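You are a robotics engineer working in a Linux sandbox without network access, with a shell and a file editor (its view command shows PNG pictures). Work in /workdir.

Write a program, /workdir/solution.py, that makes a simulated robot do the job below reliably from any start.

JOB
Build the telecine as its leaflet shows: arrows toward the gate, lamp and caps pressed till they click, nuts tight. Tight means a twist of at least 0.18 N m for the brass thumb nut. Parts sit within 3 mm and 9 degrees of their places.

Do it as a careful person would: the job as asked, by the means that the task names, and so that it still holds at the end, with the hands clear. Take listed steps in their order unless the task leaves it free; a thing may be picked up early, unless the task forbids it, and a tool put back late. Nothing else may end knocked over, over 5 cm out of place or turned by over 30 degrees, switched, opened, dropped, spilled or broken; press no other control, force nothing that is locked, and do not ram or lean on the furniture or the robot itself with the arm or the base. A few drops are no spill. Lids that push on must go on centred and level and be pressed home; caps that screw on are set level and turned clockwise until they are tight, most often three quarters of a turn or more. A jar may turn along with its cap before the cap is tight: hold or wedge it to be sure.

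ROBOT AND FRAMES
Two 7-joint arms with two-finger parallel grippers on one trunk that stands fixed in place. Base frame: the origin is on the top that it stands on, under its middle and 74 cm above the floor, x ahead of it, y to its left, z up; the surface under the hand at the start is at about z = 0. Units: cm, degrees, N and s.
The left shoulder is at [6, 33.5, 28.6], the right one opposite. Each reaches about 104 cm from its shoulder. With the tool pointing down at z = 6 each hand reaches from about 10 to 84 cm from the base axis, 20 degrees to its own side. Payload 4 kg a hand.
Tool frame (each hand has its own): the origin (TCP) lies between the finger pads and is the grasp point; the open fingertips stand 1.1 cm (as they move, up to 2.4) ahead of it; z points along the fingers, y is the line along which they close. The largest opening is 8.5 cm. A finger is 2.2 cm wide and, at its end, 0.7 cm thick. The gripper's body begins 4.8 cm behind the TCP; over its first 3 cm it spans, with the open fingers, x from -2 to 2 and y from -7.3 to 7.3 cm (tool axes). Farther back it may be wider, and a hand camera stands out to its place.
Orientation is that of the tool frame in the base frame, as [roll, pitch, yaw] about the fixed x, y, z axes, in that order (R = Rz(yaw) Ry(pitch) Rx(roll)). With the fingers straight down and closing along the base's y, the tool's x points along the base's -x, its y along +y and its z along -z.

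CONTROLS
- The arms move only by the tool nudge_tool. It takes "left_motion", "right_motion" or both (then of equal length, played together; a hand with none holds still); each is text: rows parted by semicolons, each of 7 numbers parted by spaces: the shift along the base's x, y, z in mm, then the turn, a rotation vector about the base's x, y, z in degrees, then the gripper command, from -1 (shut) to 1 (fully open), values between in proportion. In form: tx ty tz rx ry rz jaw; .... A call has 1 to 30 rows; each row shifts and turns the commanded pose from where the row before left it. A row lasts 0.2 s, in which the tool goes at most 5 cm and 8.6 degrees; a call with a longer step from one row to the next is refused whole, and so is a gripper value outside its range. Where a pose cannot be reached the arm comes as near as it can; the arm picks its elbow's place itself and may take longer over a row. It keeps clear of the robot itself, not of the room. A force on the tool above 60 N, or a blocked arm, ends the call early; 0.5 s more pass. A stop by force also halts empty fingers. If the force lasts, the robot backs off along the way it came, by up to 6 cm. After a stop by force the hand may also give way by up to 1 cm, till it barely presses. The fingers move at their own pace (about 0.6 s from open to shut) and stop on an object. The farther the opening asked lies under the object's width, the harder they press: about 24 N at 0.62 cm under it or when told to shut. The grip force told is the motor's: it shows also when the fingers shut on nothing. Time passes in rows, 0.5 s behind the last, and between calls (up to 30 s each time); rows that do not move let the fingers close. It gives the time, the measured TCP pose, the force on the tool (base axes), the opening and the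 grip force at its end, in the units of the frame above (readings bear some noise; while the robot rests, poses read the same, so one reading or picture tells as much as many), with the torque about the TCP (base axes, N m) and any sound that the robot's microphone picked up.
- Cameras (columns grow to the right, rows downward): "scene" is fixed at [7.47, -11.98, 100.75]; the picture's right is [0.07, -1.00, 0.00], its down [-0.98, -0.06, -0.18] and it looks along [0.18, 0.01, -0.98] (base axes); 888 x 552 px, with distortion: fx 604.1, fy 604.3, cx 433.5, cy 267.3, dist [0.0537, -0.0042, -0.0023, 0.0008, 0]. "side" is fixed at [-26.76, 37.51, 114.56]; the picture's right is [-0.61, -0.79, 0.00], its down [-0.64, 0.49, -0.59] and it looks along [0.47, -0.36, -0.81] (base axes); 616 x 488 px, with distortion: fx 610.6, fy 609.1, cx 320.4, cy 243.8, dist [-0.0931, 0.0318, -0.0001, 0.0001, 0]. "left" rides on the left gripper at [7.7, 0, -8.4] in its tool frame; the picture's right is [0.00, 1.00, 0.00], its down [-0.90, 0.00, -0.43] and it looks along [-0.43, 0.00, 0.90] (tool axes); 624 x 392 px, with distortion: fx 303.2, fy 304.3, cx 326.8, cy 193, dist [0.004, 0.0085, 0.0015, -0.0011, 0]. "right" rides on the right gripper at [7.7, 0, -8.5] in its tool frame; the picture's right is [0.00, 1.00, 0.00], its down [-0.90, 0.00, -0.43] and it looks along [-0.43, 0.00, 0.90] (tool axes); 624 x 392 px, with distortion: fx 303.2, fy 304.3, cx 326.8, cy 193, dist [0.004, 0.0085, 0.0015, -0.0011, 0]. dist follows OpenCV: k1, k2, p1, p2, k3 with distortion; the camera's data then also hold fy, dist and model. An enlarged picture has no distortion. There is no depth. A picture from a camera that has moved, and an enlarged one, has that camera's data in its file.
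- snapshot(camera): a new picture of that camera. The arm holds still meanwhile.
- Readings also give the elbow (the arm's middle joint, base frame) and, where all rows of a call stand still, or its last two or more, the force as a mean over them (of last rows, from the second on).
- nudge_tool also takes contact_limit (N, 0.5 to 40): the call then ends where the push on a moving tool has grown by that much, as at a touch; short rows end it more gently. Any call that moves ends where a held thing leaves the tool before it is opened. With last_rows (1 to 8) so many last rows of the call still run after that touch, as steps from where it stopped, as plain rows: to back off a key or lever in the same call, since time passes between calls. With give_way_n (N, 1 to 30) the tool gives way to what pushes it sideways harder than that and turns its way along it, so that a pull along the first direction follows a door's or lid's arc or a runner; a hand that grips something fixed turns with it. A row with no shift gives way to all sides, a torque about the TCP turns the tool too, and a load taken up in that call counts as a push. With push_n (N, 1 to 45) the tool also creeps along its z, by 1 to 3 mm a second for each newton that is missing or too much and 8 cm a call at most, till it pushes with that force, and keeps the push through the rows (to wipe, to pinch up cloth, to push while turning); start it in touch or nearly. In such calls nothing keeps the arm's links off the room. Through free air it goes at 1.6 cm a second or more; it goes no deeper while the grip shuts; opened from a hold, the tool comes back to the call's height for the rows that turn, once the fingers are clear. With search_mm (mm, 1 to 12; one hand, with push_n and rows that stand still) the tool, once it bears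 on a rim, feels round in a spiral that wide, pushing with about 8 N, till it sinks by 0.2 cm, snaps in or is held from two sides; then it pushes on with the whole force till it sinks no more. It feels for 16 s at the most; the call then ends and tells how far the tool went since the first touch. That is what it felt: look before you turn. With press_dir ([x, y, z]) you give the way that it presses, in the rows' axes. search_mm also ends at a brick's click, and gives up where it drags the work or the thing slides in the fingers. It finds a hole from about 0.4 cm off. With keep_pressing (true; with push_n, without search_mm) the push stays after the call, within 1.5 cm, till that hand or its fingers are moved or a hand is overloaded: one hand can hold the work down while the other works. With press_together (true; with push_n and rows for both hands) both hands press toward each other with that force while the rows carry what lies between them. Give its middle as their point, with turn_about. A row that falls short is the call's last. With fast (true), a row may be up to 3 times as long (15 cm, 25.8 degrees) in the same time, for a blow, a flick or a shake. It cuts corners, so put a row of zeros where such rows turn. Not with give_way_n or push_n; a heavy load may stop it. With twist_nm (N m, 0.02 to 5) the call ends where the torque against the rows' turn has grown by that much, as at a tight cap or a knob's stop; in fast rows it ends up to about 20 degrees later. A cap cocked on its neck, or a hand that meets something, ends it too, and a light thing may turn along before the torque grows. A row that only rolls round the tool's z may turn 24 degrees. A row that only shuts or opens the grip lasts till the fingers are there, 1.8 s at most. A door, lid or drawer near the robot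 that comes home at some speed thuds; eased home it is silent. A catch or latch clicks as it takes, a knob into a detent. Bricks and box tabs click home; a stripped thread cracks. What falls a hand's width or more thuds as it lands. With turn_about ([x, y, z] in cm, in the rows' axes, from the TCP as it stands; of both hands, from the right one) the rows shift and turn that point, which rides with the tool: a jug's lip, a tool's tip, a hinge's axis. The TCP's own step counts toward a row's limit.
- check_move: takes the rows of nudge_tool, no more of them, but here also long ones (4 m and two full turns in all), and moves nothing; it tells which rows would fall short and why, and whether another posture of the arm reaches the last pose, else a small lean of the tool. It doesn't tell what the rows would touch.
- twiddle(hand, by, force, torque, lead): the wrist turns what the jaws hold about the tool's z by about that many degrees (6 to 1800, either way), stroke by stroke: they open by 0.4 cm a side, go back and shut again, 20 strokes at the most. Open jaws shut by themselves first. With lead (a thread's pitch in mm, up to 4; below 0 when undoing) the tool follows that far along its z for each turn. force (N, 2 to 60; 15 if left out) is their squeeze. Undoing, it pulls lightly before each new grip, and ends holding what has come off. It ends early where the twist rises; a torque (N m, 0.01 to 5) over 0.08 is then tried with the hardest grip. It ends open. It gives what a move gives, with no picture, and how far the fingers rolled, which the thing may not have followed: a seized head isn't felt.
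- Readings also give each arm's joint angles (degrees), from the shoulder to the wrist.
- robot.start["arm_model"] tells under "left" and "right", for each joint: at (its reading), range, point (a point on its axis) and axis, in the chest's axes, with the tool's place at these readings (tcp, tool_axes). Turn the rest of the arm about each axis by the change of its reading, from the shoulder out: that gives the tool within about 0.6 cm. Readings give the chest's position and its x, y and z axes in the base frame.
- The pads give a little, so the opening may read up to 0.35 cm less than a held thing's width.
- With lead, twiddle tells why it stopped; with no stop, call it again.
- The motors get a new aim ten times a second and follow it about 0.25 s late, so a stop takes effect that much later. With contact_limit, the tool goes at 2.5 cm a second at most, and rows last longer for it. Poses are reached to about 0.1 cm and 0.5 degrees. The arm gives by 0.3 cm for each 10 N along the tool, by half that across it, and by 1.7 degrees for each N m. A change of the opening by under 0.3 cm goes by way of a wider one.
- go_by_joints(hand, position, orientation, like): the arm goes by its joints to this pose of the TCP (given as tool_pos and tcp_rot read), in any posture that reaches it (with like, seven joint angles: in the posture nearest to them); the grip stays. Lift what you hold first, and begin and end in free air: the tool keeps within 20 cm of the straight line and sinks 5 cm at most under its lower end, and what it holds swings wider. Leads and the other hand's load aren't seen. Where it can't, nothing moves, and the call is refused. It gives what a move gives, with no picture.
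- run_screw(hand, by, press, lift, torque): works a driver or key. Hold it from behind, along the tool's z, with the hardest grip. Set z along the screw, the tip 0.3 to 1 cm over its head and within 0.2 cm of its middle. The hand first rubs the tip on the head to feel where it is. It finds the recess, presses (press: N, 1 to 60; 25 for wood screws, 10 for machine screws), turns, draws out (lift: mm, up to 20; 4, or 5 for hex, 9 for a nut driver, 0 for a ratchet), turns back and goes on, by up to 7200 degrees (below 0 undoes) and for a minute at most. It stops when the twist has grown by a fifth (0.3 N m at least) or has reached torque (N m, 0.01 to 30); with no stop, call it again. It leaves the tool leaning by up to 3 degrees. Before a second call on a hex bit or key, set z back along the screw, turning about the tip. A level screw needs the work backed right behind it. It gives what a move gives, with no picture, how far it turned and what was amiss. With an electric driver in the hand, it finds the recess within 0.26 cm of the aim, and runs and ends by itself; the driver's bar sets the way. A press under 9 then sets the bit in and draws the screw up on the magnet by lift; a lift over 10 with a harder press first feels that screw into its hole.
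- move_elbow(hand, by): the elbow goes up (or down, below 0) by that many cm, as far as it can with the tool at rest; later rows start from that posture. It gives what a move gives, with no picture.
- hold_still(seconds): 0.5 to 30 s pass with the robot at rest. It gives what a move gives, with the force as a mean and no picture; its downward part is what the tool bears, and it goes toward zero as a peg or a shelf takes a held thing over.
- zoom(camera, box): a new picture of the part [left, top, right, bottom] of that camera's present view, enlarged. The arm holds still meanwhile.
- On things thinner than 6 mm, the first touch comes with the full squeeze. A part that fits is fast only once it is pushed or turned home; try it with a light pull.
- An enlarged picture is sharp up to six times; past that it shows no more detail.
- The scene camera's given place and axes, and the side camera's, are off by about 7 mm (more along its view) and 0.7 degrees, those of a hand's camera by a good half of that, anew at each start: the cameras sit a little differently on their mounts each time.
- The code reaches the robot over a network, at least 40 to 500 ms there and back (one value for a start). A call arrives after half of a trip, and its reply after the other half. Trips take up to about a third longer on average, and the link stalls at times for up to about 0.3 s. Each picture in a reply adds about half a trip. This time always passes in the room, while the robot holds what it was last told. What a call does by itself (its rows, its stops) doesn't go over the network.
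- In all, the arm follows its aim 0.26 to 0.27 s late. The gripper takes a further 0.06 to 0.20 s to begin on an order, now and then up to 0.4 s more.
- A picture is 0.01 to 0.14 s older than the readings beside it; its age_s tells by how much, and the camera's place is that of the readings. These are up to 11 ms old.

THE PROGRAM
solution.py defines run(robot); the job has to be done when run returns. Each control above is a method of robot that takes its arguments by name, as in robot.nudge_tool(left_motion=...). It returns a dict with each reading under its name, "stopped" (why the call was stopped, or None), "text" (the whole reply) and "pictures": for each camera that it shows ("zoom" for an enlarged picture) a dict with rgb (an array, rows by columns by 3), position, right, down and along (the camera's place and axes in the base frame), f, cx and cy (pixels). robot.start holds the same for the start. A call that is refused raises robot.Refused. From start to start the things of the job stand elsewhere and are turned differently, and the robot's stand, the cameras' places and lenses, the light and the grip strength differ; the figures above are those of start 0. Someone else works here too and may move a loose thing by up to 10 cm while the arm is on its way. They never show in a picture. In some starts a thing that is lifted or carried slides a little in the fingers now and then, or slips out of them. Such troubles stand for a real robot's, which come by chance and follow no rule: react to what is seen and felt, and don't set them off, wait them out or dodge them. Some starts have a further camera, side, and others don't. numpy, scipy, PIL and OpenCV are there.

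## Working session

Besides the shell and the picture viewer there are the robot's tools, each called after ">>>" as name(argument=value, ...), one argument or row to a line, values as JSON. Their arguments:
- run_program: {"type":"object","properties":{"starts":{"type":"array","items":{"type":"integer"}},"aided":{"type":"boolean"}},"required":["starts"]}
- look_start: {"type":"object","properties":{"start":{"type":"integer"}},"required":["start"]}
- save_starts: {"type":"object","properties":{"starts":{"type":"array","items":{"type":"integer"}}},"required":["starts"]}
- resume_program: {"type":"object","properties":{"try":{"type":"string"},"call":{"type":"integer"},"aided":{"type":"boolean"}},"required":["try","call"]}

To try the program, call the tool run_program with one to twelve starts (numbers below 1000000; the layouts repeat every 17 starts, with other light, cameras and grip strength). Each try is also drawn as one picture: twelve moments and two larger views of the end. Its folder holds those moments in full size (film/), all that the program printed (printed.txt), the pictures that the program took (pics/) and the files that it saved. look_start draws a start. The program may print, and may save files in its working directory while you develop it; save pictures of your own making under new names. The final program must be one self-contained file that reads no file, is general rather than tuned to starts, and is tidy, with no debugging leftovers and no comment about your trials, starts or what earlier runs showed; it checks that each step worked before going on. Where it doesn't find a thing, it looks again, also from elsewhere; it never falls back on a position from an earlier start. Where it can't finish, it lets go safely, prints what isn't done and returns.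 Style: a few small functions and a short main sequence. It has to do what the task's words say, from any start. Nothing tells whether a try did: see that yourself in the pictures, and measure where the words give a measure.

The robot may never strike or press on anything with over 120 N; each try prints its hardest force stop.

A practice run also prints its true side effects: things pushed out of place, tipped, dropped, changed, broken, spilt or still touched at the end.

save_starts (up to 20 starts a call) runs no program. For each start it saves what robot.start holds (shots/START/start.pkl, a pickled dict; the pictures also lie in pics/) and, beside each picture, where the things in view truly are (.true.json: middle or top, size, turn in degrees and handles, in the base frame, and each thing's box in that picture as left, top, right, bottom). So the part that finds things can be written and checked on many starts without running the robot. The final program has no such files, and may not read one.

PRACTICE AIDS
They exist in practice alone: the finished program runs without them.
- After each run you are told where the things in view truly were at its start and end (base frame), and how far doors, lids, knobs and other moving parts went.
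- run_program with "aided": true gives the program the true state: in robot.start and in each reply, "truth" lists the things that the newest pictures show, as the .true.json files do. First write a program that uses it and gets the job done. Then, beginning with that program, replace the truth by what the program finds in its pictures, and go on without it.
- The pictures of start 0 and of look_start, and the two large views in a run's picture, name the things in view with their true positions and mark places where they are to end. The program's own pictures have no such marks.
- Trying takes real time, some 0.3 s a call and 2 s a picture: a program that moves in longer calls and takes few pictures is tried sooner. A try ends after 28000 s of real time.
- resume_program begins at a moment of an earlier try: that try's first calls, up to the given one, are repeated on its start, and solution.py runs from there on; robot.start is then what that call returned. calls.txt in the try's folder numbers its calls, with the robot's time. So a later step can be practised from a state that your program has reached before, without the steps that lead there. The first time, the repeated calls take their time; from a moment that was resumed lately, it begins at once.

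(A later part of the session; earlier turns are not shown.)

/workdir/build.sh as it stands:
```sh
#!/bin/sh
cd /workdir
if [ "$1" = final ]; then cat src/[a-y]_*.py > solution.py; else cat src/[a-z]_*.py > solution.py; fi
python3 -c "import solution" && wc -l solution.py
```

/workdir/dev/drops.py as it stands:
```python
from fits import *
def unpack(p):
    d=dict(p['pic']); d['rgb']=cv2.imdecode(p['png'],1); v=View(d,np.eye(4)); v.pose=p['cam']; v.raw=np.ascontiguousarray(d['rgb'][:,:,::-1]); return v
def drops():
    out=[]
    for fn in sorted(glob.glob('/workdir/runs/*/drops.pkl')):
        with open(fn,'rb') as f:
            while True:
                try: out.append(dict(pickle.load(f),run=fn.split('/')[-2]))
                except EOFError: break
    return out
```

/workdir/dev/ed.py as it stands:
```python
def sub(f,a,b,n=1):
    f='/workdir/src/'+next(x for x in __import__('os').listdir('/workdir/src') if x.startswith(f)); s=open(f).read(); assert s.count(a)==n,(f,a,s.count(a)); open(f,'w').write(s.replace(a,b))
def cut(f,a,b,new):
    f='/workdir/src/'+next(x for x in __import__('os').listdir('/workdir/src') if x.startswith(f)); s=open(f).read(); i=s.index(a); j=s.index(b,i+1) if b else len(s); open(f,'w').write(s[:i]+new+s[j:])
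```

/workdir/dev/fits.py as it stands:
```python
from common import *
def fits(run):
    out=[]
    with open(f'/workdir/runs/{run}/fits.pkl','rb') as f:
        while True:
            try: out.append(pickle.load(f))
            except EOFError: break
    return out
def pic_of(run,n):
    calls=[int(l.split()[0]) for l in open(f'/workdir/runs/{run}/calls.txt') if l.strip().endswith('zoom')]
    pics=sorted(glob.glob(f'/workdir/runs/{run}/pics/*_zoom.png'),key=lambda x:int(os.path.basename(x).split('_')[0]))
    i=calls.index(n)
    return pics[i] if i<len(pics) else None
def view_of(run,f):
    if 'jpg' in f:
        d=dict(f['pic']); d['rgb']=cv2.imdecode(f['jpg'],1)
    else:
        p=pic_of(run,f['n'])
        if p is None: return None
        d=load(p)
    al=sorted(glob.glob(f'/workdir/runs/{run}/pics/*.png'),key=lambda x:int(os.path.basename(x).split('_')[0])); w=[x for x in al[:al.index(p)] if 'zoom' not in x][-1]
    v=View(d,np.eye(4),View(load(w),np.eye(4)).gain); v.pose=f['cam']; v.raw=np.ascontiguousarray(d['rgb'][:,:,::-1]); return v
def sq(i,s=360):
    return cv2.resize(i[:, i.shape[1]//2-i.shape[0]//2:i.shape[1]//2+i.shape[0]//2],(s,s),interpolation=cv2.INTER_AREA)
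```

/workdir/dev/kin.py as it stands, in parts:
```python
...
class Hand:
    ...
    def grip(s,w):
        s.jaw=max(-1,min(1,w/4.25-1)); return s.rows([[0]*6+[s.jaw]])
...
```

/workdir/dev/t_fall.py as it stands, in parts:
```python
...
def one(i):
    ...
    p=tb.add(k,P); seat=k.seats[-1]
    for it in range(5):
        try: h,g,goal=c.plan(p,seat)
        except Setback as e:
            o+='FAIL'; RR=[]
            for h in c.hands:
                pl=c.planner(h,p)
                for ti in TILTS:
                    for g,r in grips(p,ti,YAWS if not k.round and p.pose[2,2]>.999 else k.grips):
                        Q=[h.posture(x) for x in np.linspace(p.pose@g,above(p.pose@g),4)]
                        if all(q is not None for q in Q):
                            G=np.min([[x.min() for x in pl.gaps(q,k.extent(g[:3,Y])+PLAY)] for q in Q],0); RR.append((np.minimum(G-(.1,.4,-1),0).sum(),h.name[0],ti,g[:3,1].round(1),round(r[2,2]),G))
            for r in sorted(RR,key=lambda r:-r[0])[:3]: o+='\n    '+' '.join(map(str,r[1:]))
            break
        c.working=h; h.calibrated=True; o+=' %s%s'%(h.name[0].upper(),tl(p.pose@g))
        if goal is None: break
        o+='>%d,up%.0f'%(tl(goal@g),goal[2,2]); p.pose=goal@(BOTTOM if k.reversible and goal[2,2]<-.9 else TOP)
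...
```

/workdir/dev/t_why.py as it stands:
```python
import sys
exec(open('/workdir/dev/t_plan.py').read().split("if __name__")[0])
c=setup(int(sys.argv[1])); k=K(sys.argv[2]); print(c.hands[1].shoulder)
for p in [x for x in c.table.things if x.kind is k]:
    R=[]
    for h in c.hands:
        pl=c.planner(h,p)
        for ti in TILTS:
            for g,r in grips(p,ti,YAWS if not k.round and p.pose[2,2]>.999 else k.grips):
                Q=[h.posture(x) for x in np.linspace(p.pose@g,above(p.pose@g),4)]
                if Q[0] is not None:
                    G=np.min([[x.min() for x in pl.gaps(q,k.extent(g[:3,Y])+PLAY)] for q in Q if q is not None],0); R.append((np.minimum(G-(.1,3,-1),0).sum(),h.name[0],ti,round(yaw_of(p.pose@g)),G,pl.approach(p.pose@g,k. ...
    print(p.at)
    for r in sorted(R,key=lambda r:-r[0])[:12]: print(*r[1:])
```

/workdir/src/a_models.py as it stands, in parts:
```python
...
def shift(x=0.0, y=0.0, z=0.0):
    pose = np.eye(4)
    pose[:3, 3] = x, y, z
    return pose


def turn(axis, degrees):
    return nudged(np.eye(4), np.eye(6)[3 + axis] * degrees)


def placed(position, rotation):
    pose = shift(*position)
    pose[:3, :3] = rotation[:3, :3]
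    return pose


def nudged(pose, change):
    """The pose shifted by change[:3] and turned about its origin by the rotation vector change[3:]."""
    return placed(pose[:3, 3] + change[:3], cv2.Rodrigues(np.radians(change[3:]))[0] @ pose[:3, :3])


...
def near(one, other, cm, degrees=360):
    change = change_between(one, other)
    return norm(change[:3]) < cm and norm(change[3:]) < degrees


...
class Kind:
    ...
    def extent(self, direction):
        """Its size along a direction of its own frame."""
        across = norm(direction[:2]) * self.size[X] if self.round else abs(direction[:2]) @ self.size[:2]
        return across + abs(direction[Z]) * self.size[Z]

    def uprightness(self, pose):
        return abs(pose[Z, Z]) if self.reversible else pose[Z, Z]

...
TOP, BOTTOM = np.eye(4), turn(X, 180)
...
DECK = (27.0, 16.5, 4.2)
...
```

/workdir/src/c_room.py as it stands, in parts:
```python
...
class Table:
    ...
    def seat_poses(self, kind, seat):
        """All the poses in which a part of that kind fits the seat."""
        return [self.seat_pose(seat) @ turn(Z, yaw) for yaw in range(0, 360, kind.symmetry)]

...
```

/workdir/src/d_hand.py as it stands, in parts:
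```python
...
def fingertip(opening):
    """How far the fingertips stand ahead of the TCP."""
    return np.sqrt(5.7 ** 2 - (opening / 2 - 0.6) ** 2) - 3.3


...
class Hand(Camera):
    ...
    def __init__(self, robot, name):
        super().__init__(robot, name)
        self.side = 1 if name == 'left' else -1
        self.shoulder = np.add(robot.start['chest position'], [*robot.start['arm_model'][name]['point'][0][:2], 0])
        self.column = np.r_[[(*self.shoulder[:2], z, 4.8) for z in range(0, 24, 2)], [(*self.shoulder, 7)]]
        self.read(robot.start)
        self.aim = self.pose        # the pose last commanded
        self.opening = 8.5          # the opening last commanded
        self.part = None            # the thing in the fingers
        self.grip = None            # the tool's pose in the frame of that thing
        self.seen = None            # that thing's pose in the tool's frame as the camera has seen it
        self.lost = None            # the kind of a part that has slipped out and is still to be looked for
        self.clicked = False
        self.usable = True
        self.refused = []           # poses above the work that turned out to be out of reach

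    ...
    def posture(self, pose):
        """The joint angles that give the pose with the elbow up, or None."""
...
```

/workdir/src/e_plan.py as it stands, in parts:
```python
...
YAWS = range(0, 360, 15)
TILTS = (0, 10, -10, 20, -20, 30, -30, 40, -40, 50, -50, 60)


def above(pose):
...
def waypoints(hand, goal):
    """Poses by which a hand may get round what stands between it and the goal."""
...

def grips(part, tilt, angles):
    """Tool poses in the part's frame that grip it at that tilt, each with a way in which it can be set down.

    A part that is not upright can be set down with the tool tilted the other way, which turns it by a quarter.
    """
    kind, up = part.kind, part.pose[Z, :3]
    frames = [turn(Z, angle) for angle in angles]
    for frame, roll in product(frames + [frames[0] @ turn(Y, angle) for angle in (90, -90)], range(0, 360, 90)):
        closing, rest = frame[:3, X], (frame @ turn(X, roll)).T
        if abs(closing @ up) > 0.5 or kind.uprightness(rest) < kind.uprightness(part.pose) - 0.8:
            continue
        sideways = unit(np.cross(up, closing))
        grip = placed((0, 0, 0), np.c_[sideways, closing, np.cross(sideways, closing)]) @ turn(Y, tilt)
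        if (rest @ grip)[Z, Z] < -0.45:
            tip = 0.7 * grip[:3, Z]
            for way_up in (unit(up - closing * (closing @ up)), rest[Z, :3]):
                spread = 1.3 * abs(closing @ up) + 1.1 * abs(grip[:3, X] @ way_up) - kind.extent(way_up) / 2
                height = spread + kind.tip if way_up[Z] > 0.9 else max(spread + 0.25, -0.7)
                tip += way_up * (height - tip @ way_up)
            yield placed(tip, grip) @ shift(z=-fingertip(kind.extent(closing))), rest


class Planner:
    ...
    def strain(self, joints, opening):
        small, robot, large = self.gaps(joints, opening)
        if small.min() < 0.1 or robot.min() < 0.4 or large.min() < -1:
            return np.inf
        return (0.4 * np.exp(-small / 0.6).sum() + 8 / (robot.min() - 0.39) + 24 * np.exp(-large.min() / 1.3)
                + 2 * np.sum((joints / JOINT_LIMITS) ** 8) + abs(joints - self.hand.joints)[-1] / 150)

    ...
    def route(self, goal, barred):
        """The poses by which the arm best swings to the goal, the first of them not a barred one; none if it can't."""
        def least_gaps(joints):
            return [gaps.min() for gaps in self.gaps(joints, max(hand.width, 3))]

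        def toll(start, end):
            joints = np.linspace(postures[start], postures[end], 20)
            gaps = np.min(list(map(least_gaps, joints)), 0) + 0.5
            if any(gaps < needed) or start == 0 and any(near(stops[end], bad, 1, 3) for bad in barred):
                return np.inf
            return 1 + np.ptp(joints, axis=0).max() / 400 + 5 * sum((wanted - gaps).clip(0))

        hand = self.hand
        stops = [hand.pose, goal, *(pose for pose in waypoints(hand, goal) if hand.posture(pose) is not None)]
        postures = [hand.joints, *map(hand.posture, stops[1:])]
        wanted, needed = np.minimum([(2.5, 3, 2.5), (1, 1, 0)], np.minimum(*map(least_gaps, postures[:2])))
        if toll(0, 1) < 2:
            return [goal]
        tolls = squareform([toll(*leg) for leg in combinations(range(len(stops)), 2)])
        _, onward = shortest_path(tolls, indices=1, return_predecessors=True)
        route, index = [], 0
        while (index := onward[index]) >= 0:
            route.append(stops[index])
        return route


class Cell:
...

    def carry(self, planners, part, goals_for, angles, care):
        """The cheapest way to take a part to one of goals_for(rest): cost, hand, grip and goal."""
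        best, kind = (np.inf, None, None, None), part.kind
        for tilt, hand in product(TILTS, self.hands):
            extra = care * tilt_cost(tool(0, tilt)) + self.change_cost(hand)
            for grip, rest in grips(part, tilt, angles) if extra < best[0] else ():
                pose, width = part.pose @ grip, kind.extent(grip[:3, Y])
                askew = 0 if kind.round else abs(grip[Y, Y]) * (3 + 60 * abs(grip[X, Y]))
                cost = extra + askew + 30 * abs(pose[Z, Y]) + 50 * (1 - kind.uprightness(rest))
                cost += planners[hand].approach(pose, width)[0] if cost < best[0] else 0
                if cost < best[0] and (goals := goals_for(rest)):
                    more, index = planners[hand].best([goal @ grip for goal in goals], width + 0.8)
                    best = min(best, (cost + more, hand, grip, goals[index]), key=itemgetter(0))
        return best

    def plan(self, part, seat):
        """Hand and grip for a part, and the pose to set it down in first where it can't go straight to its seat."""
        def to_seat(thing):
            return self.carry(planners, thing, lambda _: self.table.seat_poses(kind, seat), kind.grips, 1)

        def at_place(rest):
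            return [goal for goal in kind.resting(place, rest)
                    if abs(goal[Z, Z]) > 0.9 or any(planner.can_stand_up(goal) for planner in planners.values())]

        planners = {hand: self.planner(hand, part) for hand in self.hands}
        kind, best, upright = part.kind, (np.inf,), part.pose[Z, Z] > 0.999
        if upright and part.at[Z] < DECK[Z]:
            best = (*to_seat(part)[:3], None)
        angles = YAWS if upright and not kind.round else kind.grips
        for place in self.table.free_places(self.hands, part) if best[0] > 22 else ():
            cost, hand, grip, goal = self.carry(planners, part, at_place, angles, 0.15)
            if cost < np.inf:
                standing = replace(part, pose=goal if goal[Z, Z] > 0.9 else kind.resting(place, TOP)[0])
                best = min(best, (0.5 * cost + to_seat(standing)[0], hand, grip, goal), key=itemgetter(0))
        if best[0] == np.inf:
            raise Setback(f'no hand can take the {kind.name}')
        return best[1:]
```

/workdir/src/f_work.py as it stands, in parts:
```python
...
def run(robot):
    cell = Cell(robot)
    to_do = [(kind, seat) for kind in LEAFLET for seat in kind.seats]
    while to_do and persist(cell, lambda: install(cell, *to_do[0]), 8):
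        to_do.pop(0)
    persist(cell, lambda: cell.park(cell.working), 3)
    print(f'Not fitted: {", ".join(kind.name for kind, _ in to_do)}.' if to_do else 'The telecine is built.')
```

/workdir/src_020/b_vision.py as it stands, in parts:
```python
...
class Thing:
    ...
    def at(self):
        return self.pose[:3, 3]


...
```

```bash
cd /workdir && cp -r src src_021 && cat > dev/tmp.py <<'E'
from ed import *
sub('e', '''def grips(part, tilt, angles):
    """Tool poses in the part's frame that grip it at that tilt, each with a way in which it can be set down.

    A part that is not upright can be set down with the tool tilted the other way, which turns it by a quarter.
    """
    kind, up = part.kind, part.pose[Z, :3]
    frames = [turn(Z, angle) for angle in angles]''', '''def grips(part, tilt, skews):
    """Tool poses in the part's frame that grip it at that tilt, each with a way to set it down and with its skew.

    A part that is not upright can be set down with the tool tilted the other way, which turns it by a quarter.
    Only one that keeps the same side up may be gripped askew.
    """
    kind, up = part.kind, part.pose[Z, :3]
    frames = [turn(Z, angle) for angle in kind.grips]''')
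sub('e', '''            yield placed(tip, grip) @ shift(z=-fingertip(kind.extent(closing))), rest
''', '''            grip = placed(tip, grip) @ shift(z=-fingertip(kind.extent(closing)))
            for skew in skews if rest[Z, :3] @ up > 0.999 and not (kind.round and abs(up[Z]) > 0.9) else [0]:
                yield nudged(TOP, np.r_[0, 0, 0, skew * up]) @ grip, rest, skew
''')
sub('e', '''TILTS = (0, 10, -10, 20, -20, 30, -30, 40, -40, 50, -50, 60)
''', '''TILTS = (0, 10, -10, 20, -20, 30, -30, 40, -40, 50, -50, 60)
SKEWS = (0, 8, -8, 15, -15, 22, -22, 30, -30)
''')
sub('e', 'def carry(self, planners, part, goals_for, angles, care):', 'def carry(self, planners, part, goals_for, skews, care):')
sub('e', '''            for grip, rest in grips(part, tilt, angles) if extra < best[0] else ():
                pose, width = part.pose @ grip, kind.extent(grip[:3, Y])
                askew = 0 if kind.round else abs(grip[Y, Y]) * (3 + 60 * abs(grip[X, Y]))
                cost = extra + askew + 30 * abs(pose[Z, Y]) + 50 * (1 - kind.uprightness(rest))
''', '''            for grip, rest, skew in grips(part, tilt, skews) if extra < best[0] else ():
                pose, width = part.pose @ grip, kind.extent(grip[:3, Y])
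                askew = abs(skew) + 30 * abs(pose[Z, Y]) + 3 * abs(grip[Y, Y]) * (not kind.round)
                cost = extra + askew + 50 * (1 - kind.uprightness(rest))
''')
sub('e', 'self.table.seat_poses(kind, seat), kind.grips, 1)', 'self.table.seat_poses(kind, seat), [0], 1)')
sub('e', '''        kind, best, upright = part.kind, (np.inf,), part.pose[Z, Z] > 0.999
        if upright and part.at[Z] < DECK[Z]:
            best = (*to_seat(part)[:3], None)
        angles = YAWS if upright and not kind.round else kind.grips
''', '''        kind, best = part.kind, (np.inf,)
        if part.pose[Z, Z] > 0.999 and part.at[Z] < DECK[Z]:
            best = (*to_seat(part)[:3], None)
''')
sub('e', 'at_place, angles, 0.15)', 'at_place, SKEWS, 0.15)')
sub('e', 'large.min() < -1:', 'large.min() < -2.5:')
sub('d', '(*self.shoulder[:2], z, 4.8)', '(*self.shoulder[:2], z, 5.3)')
sub('e', '''        stops = [hand.pose, goal, *(pose for pose in waypoints(hand, goal) if hand.posture(pose) is not None)]
''', '''        stops = [hand.pose, goal, *(pose for pose in waypoints(hand, goal)
                                    if hand.posture(pose) is not None and not near(pose, hand.pose, 1, 3))]
''')
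sub('f', '*to_do[0]), 8)', '*to_do[0]), 10)')
E
python3 dev/tmp.py && ./build.sh final
sed -i 's/for g,r in grips(p,ti,YAWS if not k.round and p.pose\[2,2\]>.999 else k.grips)/for g,r,sk in grips(p,ti,SKEWS)/' dev/t_fall.py dev/t_why.py
grep -n "" runs/020_start122/log.txt | sed -n '/\[344 /,/\[360 /p' | grep -v things | cut -c1-200 | head -30
(time python3 dev/t_sim.py 0) 2>&1 | cut -c1-250
```

```text
1445 solution.py
332:[344 837]   fit identify blue lamp block 24.3 0.79 [  5.91 -43.56   1.6 ] y5.1 t0.0 up [0. 0. 1.]
333:[344 837]   fit best_of blue lamp block 0.6 0.60 [  5.5  -42.97   1.2 ] y-172.8 t0.0 up [0. 1. 0.] d [  -0.11    0.37   -0.     -0.     -0.   -172.78]
334:[344 837]   fit best_of blue lamp block -0.2 0.57 [  6.43 -43.38   1.7 ] y145.9 t-90.0 up [-1.  0.  0.] d [   0.82   -0.04   -0.      0.      0.   -169.06]
335:[344 837]   fit best_of blue lamp block 5.5 0.73 [  5.82 -43.14   1.2 ] y5.4 t-0.0 up [-0. -1.  0.] d [   0.21    0.21   -0.     -0.     -0.   -174.57]
336:[344 837]   fit best_of blue lamp block 2.6 0.66 [  5.97 -43.55   1.7 ] y78.5 t90.0 up [ 1. -0.  0.] d [  0.36  -0.2   -0.    -0.     0.   -83.11]
337:[344 837]   fit best_of blue lamp block 6.1 0.75 [  6.13 -43.76   1.6 ] y-171.9 t0.0 up [ 0.  0. -1.] d [   0.52   -0.42    0.     -0.     -0.   -171.86]
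338:[344 837]  SEEN blue lamp block [  5.61 -43.34   1.4 ] -> [  5.91 -43.56   1.6 ] y5.1 t0.0 [0. 0. 1.] 24.3 0.79 TRUE ([5.9, -43.5, 1.6], -174.0, 0)
339:[344 837]  PLAN blue lamp block right [  7.13 -43.77   3.53] y-9.9 t-50.0 -> [36.5  5.   1.6] y-15.0 t0.0
340:[345 843]    . r swing/swing [10.26, -44.82, 23.02] [-178.8, 34.9, -19.7] F [-0.8, 0.3, -0.3] w 4.99 0.0 q[-44.   7.  -2. 127.  12.  79.  16.]
341:[346 845]    . r swing/swing [12.32, -44.66, 14.97] [179.6, 50.2, -10.1] F [-0.3, 0.5, 0.4] w 4.99 0.2 q[-28.  32.   0. 127.  15.  70.   7.]
342:[348 846]    . r pick_up/open [12.31, -44.66, 14.97] [179.7, 50.1, -10.1] F [-0.2, 0.0, 0.7] w 4.28 0.0 
343:[350 846]   fit pick_up blue lamp block 29.7 0.86 [  5.9  -43.54   1.6 ] y6.0 t0.0 up [0. 0. 1.] d [-0.01  0.02  0.    0.    0.    0.89]
344:[351 852]    . r pick_up/move [7.1, -43.61, 3.61] [-179.7, 50.0, -8.8] F [0.1, 0.9, -0.3] w 4.28 0.1 
345:[352 853]    . r pick_up/open [7.09, -43.6, 3.64] [-179.7, 50.0, -8.8] F [0.1, -0.2, 0.3] w 2.41 41.8 
346:[354 853]   fit pick_up blue lamp block 8.5 0.90 [  5.72 -43.62   1.6 ] y1.4 t-0.0 up [-0. -0.  1.] d [-0.2  -0.21  0.   -0.    0.   -4.59]
347:[355 858]    . r pick_up/move [12.28, -44.45, 15.03] [-179.7, 49.9, -8.8] F [0.1, -0.8, -1.2] w 2.41 41.6 
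348:[356 861]    . r swing/swing [27.23, -21.33, 15.0] [174.0, 42.8, -28.0] F [0.6, -0.4, -0.5] w 2.41 41.8 q[  5.  34.  -1. 111. -17.  75. -22.]
349:[357 864]    . r swing/swing [42.04, 1.77, 15.01] [-179.3, 50.1, -29.8] F [-0.2, 0.6, -0.6] w 2.41 42.1 q[ 21.  56.  -2.  68. -36.  91. -41.]
350:[359 869]    . r put_down/move [37.56, 4.44, 4.27] [-179.4, 50.0, -29.8] F [0.2, 0.1, 0.1] w 2.41 41.9 
351:[360 872]    . r put_down/push [37.56, 4.46, 3.63] [-179.4, 50.0, -29.8] F [0.2, -0.3, 2.9] w 2.41 41.9 
0 s0 bar ((15.7), 'blue[ 38. -41.]r[-14.  33.   0. 128.  -0.  20. -13.][ 38. -41.   3.]5.3') swings 39 legs 50 22s 
1 s0 bar ((10.3), 'orange[ 39. -30.]r[   4.   34.    0.  129.   -0.   18. -141.][ 39. -31.   3.]5.5') swings 42 legs 50 26s >
2 s0 bar ((11.5), 'orange[ 19. -39.]r[-23.  -1.   0. 123.   1.  66. -14.][ 25. -42.  23.]3.6') swings 39 legs 51 19s 
3 s0 bar ((4.3), 'green[ 19. -47.]r[-47.  -1.   0. 143.  -0.  38.  92.][ 19. -47.  15.]3.3') swings 45 legs 69 27s >>
4 s0 bar ((6.1), 'orange[  9. -48.]r[-65.   3.   0. 140.   8.  46.  29.][ 10. -49.  15.]6.1') swings 39 legs 47 19s 
5 s0 bar ((5.6), 'orange[  9. -56.]r[-75.  13.   0. 127.   5.  49.  19.][ 10. -57.  15.]6.8') swings 45 legs 49 23s >>
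6 s0 bar ((10.5), 'green[ 16. -18.]r[ 26. -10.   0. 102.  -0.  88. -40.][ 28. -22.  38.]14.3') swings 42 legs 56 31s >
7 s0 bar ((9.4), 'blue[ 40. -35.]r[ -3.  33.   0. 126.  -0.  21. 104.][ 40. -35.   4.]2.8') swings 39 legs 51 22s 
8 s0 bar ((10.1), 'orange[ 25. -34.]l[  74.   70.    0.   36.    0.   73. -138.][ 25. -34.   3.]4.2') swings 42 legs 52 22s >
9 s0 bar ((9.9), 'black[ 31. -33.]r[ -1.  30.   0. 143.  -0.   7.  55.][ 31. -33.   3.]5.3') swings 39 legs 53 17s 
10 s0 bar ((3.2), 'black[  7. -44.]r[-45.   4.   0. 143.  13.  51.  20.][ 10. -45.  15.]1.7') swings 42 legs 51 24s >
11 s0 bar ((11.3), 'green[ 18. -30.]l[ 74.  58.   0.  43.  -9.  84. -62.][ 19. -30.  15.]8.5') swings 39 legs 47 13s 
12 s0 bar ((8.9), 'orange[ 22. -86.]r[-85.  53.   0.  82. -26.  51. -66.][ 21. -86.   3.]8.9') swings 39 legs 39 13s 
13 s0 bar ((10.3), 'black[ 34. -31.]r[  4.  31.   0. 137.  -0.  12. -21.][ 34. -31.   3.]4.6') swings 39 legs 47 16s 
14 s0 bar ((13.8), 'orange[ 37. -38.]r[-10.  33.   0. 131.  -0.  16.  85.][ 37. -38.   3.]4.0') swings 39 legs 60 28s 
15 s0 bar ((14.9), 'black[ 41. -44.]r[-17.  36.   0. 122.  -0.  23.  94.][ 41. -43.   3.]4.5') swings 39 legs 47 16s 
16 s0 bar ((10.5), 'green[ 40. -29.]r[  6.  33.   0. 127.  -0.  21.  99.][ 40. -29.   4.]8.7') swings 39 legs 53 22s 

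real	3m12.155s
user	5m52.951s
sys	0m0.929s
```

```bash
cd /workdir && (time timeout 570 python3 dev/t_fall.py) 2>&1 | cut -c1-160
```

```text
0 steel  [21.3, 6.8, 1.2] t0: err 0.0 tilt 0 (6s)  L0 7s
1 brass  [42.5, 8.2, 0.7] t0: err 0.0 tilt 0 (6s)  L0 7s
2 red fi [33.4, -6.1, 6.0] t45: err 0.0 tilt 45 (17s)  L0>-45,up1 L0 19s
3 green  [32.0, 9.4, 1.6] t0: err 0.0 tilt 0 (7s)  L0 7s
4 blue l [48.5, -8.9, 1.2] t90: err 0.1 tilt 90 (9s)  R-30>60,up1 R0 15s
5 orange [11.1, -29.7, 1.8] t90: err 0.2 tilt 90 (5s) FAIL
    l 40 [ 0.3 -0.  -1. ] 0 [ 0.45  0.34 16.24]
    l -30 [-0.3  0.   1. ] 0 [ 0.93  0.33 13.15]
    l -20 [-0.3  0.   1. ] 0 [1.35 0.3  9.89] 13s
6 black  [27.0, -7.4, 5.0] t180: err 0.0 tilt 180 (12s)  L-30>60,up0 L-30>60,up1 L0 33s
7 white  [36.6, -7.4, 5.4] t0: err 0.1 tilt 0 (12s)  L-10>-10,up1 L0 23s
8 steel  [20.6, -26.2, 1.6] t90: err 0.2 tilt 90 (5s)  R-30>60,up1 R0 12s
9 green  [51.5, 17.8, 1.3] t90: err 0.0 tilt 90 (6s)  L-10>-10,up-0 L-30>60,up1 L0 12s
10 blue l [34.6, -34.1, 1.6] t180: err 0.1 tilt 180 (8s)  R-30>60,up0 L-30>60,up1 L0 19s
11 orange [38.2, 26.1, 1.2] t180: err 0.1 tilt 0 (5s)  L0 5s
12 black  [23.4, -14.9, 5.0] t0: err 0.1 tilt 0 (10s)  L0>0,up1 L0 16s
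13 white  [35.3, -4.1, 5.3] t90: err 0.2 tilt 91 (15s)  L-39>51,up1 L0 29s
14 steel  [32.3, -12.7, 5.4] t180: err 0.1 tilt 0 (15s) FAIL
    l 40 [-1.   0.3  0. ] 1 [-0.05 14.46  7.36]
    r -40 [ 1.  -0.3  0. ] 1 [-0.05 11.3   7.58]
    r 40 [-1.   0.3  0. ] 1 [-0.05 13.    7.58] 18s
15 brass  [36.4, -28.8, 4.9] t0: err 0.1 tilt 0 (13s)  R-10>-10,up1 R0 24s
16 red fi [24.4, -0.3, 0.7] t90: err 0.0 tilt 90 (9s)  L-10>-10,up0 L-30>60,up1 L0 18s
17 blue l [46.4, -20.3, 1.6] t0: err 0.1 tilt 0 (6s)  R0 6s
18 black  [15.2, -15.1, 0.8] t0: err 0.1 tilt 0 (5s)  L0 6s
19 steel  [26.2, 8.3, 1.2] t0: err 0.0 tilt 0 (5s)  L0 5s
20 brass  [31.6, 16.5, 0.7] t0: err 0.1 tilt 0 (4s)  L0 5s
21 red fi [-1.4, -7.5, 0.7] t90: err 0.1 tilt 90 (7s)  L-20>-20,up0 L-10>-10,up0 L-30>60,up1 L0 24s
22 blue l [12.8, -28.3, 1.2] t90: err 0.1 tilt 90 (8s)  L-20>-20,up-0 L-30>60,up1 L0 19s
23 orange [31.4, 0.7, 1.2] t0: err 0.1 tilt 0 (5s)  L0 6s
24 black  [19.4, -1.1, 0.8] t90: err 0.1 tilt 90 (5s)  L-10>-10,up-0 L40>-50,up1 L0 55s
25 white  [14.9, -19.1, 5.3] t90: err 0.1 tilt 90 (12s)  L-29>60,up1 L0 21s
26 steel  [28.8, -5.7, 5.9] t21: err 0.1 tilt 22 (16s)  L0>17,up1 L0 27s
27 brass  [48.3, 8.3, 0.7] t180: err 0.1 tilt 180 (5s)  L40>-50,up-0 L-29>60,up1 L0 25s
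28 green  [44.0, -11.1, 1.3] t90: err 0.1 tilt 90 (8s) FAIL
    l 0 [0. 1. 0.] 0 [ 1.08 23.67  0.25]
    l 0 [ 0.   1.  -0.1] 0 [ 1.13 23.67  0.16]
    l 0 [0.  1.  0.1] 0 [ 1.13 23.67  0.5 ] 17s
29 orange [32.7, 18.9, 1.2] t0: err 0.2 tilt 0 (5s)  L0 5s
30 white  [16.5, -4.6, 1.2] t0: err 0.0 tilt 0 (5s)  L0 6s
31 brass  [30.0, 19.3, 0.7] t0: err 0.1 tilt 0 (7s)  L0 8s
32 red fi [50.7, -10.4, 0.7] t90: err 0.1 tilt 90 (9s)  L50>-40,up1 L0 14s
33 blue l [12.6, -11.4, 1.6] t0: err 0.1 tilt 0 (7s)  L0 8s
34 orange [42.8, -16.4, 1.9] t90: err 0.2 tilt 90 (5s)  L-10>-10,up-0 L-30>60,up1 L0 28s
35 black  [14.9, -1.2, 0.8] t0: err 0.0 tilt 0 (6s)  L0 7s
36 steel  [22.8, 2.9, 5.8] t90: err 0.1 tilt 90 (14s)  R-30>60,up-1 L0 20s
37 brass  [17.5, -9.0, 4.9] t180: err 0.2 tilt 180 (13s)  L-40>50,up0 L-29>60,up1 L0 37s
38 red fi [6.5, -0.2, 2.0] t180: err 0.1 tilt 180 (8s) FAIL
    l 50 [ 0.5 -0.9  0. ] -1 [0.87 0.13 1.31]
    r 50 [ 0.5 -0.9  0. ] -1 [0.87 0.13 1.31]
    l 40 [ 0.5 -0.9  0. ] -1 [1.31 0.06 1.24] 16s
39 orange [30.1, -33.2, 1.2] t0: err 0.1 tilt 0 (5s)  R-10 6s
40 black  [11.7, -17.2, 0.8] t180: err 0.2 tilt 180 (6s)  L-30>60,up0 L-29>60,up1 L0 28s
41 steel  [25.9, -14.2, 5.7] t90: NOT RECOGNISED
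42 brass  [26.7, -7.3, 5.7] t20: err 0.2 tilt 15 (12s)  L0>-15,up1 L0 20s
43 red fi [42.6, -19.4, 0.7] t90: err 0.1 tilt 90 (8s)  L10>10,up-0 R-30>60,up1 L0 18s
44 green  [24.3, -9.7, 5.5] t90: err 0.2 tilt 90 (14s)  L0>0,up0 R-30>60,up1 R0 20s
45 blue l [14.2, 10.7, 1.6] t0: err 0.0 tilt 0 (6s) FAIL
    l 10 [1. 0. 0.] 1 [1.78 6.6  9.82]
    l 10 [1.  0.1 0. ] 1 [1.83 6.78 9.31]
    l 10 [ 1.  -0.1  0. ] 1 [1.83 5.98 9.71] 12s
46 orange [28.0, 1.2, 5.4] t0: err 0.1 tilt 0 (13s)  L0>0,up1 L0 22s
47 black  [12.0, -4.8, 0.8] t0: err 0.1 tilt 0 (5s)  L0 6s
48 white  [28.3, 15.7, 1.2] t0: err 0.0 tilt 0 (3s)  L0 3s
49 steel  [17.2, -2.6, 1.6] t90: err 0.1 tilt 90 (4s)  L40>-50,up1 L0 8s
50 brass  [39.6, 26.0, 0.7] t180: err 0.1 tilt 180 (4s)  L40>-50,up-0 R40>-50,up1 R0 27s
51 red fi [18.3, 0.0, 2.2] t90: err 0.2 tilt 90 (14s)  L0>-47,up0 L40>-50,up1 L0 22s
52 green  [29.3, 7.1, 5.8] t0: err 0.0 tilt 0 (13s)  L-20>-20,up1 L0 17s
53 blue l [29.9, 12.9, 1.2] t90: err 0.1 tilt 90 (8s)  L0>0,up0 L-40>50,up1 L0 15s
54 orange [37.1, 1.1, 5.4] t180: err 0.1 tilt 0 (11s)  L-10>-10,up1 L0 17s
55 black  [37.2, -23.8, 0.8] t0: err 0.1 tilt 0 (6s)  R0 7s

real	7m38.420s
user	13m41.324s
sys	0m1.724s
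```

```bash
cd /workdir && ./build.sh
```

```text
1507 solution.py
```

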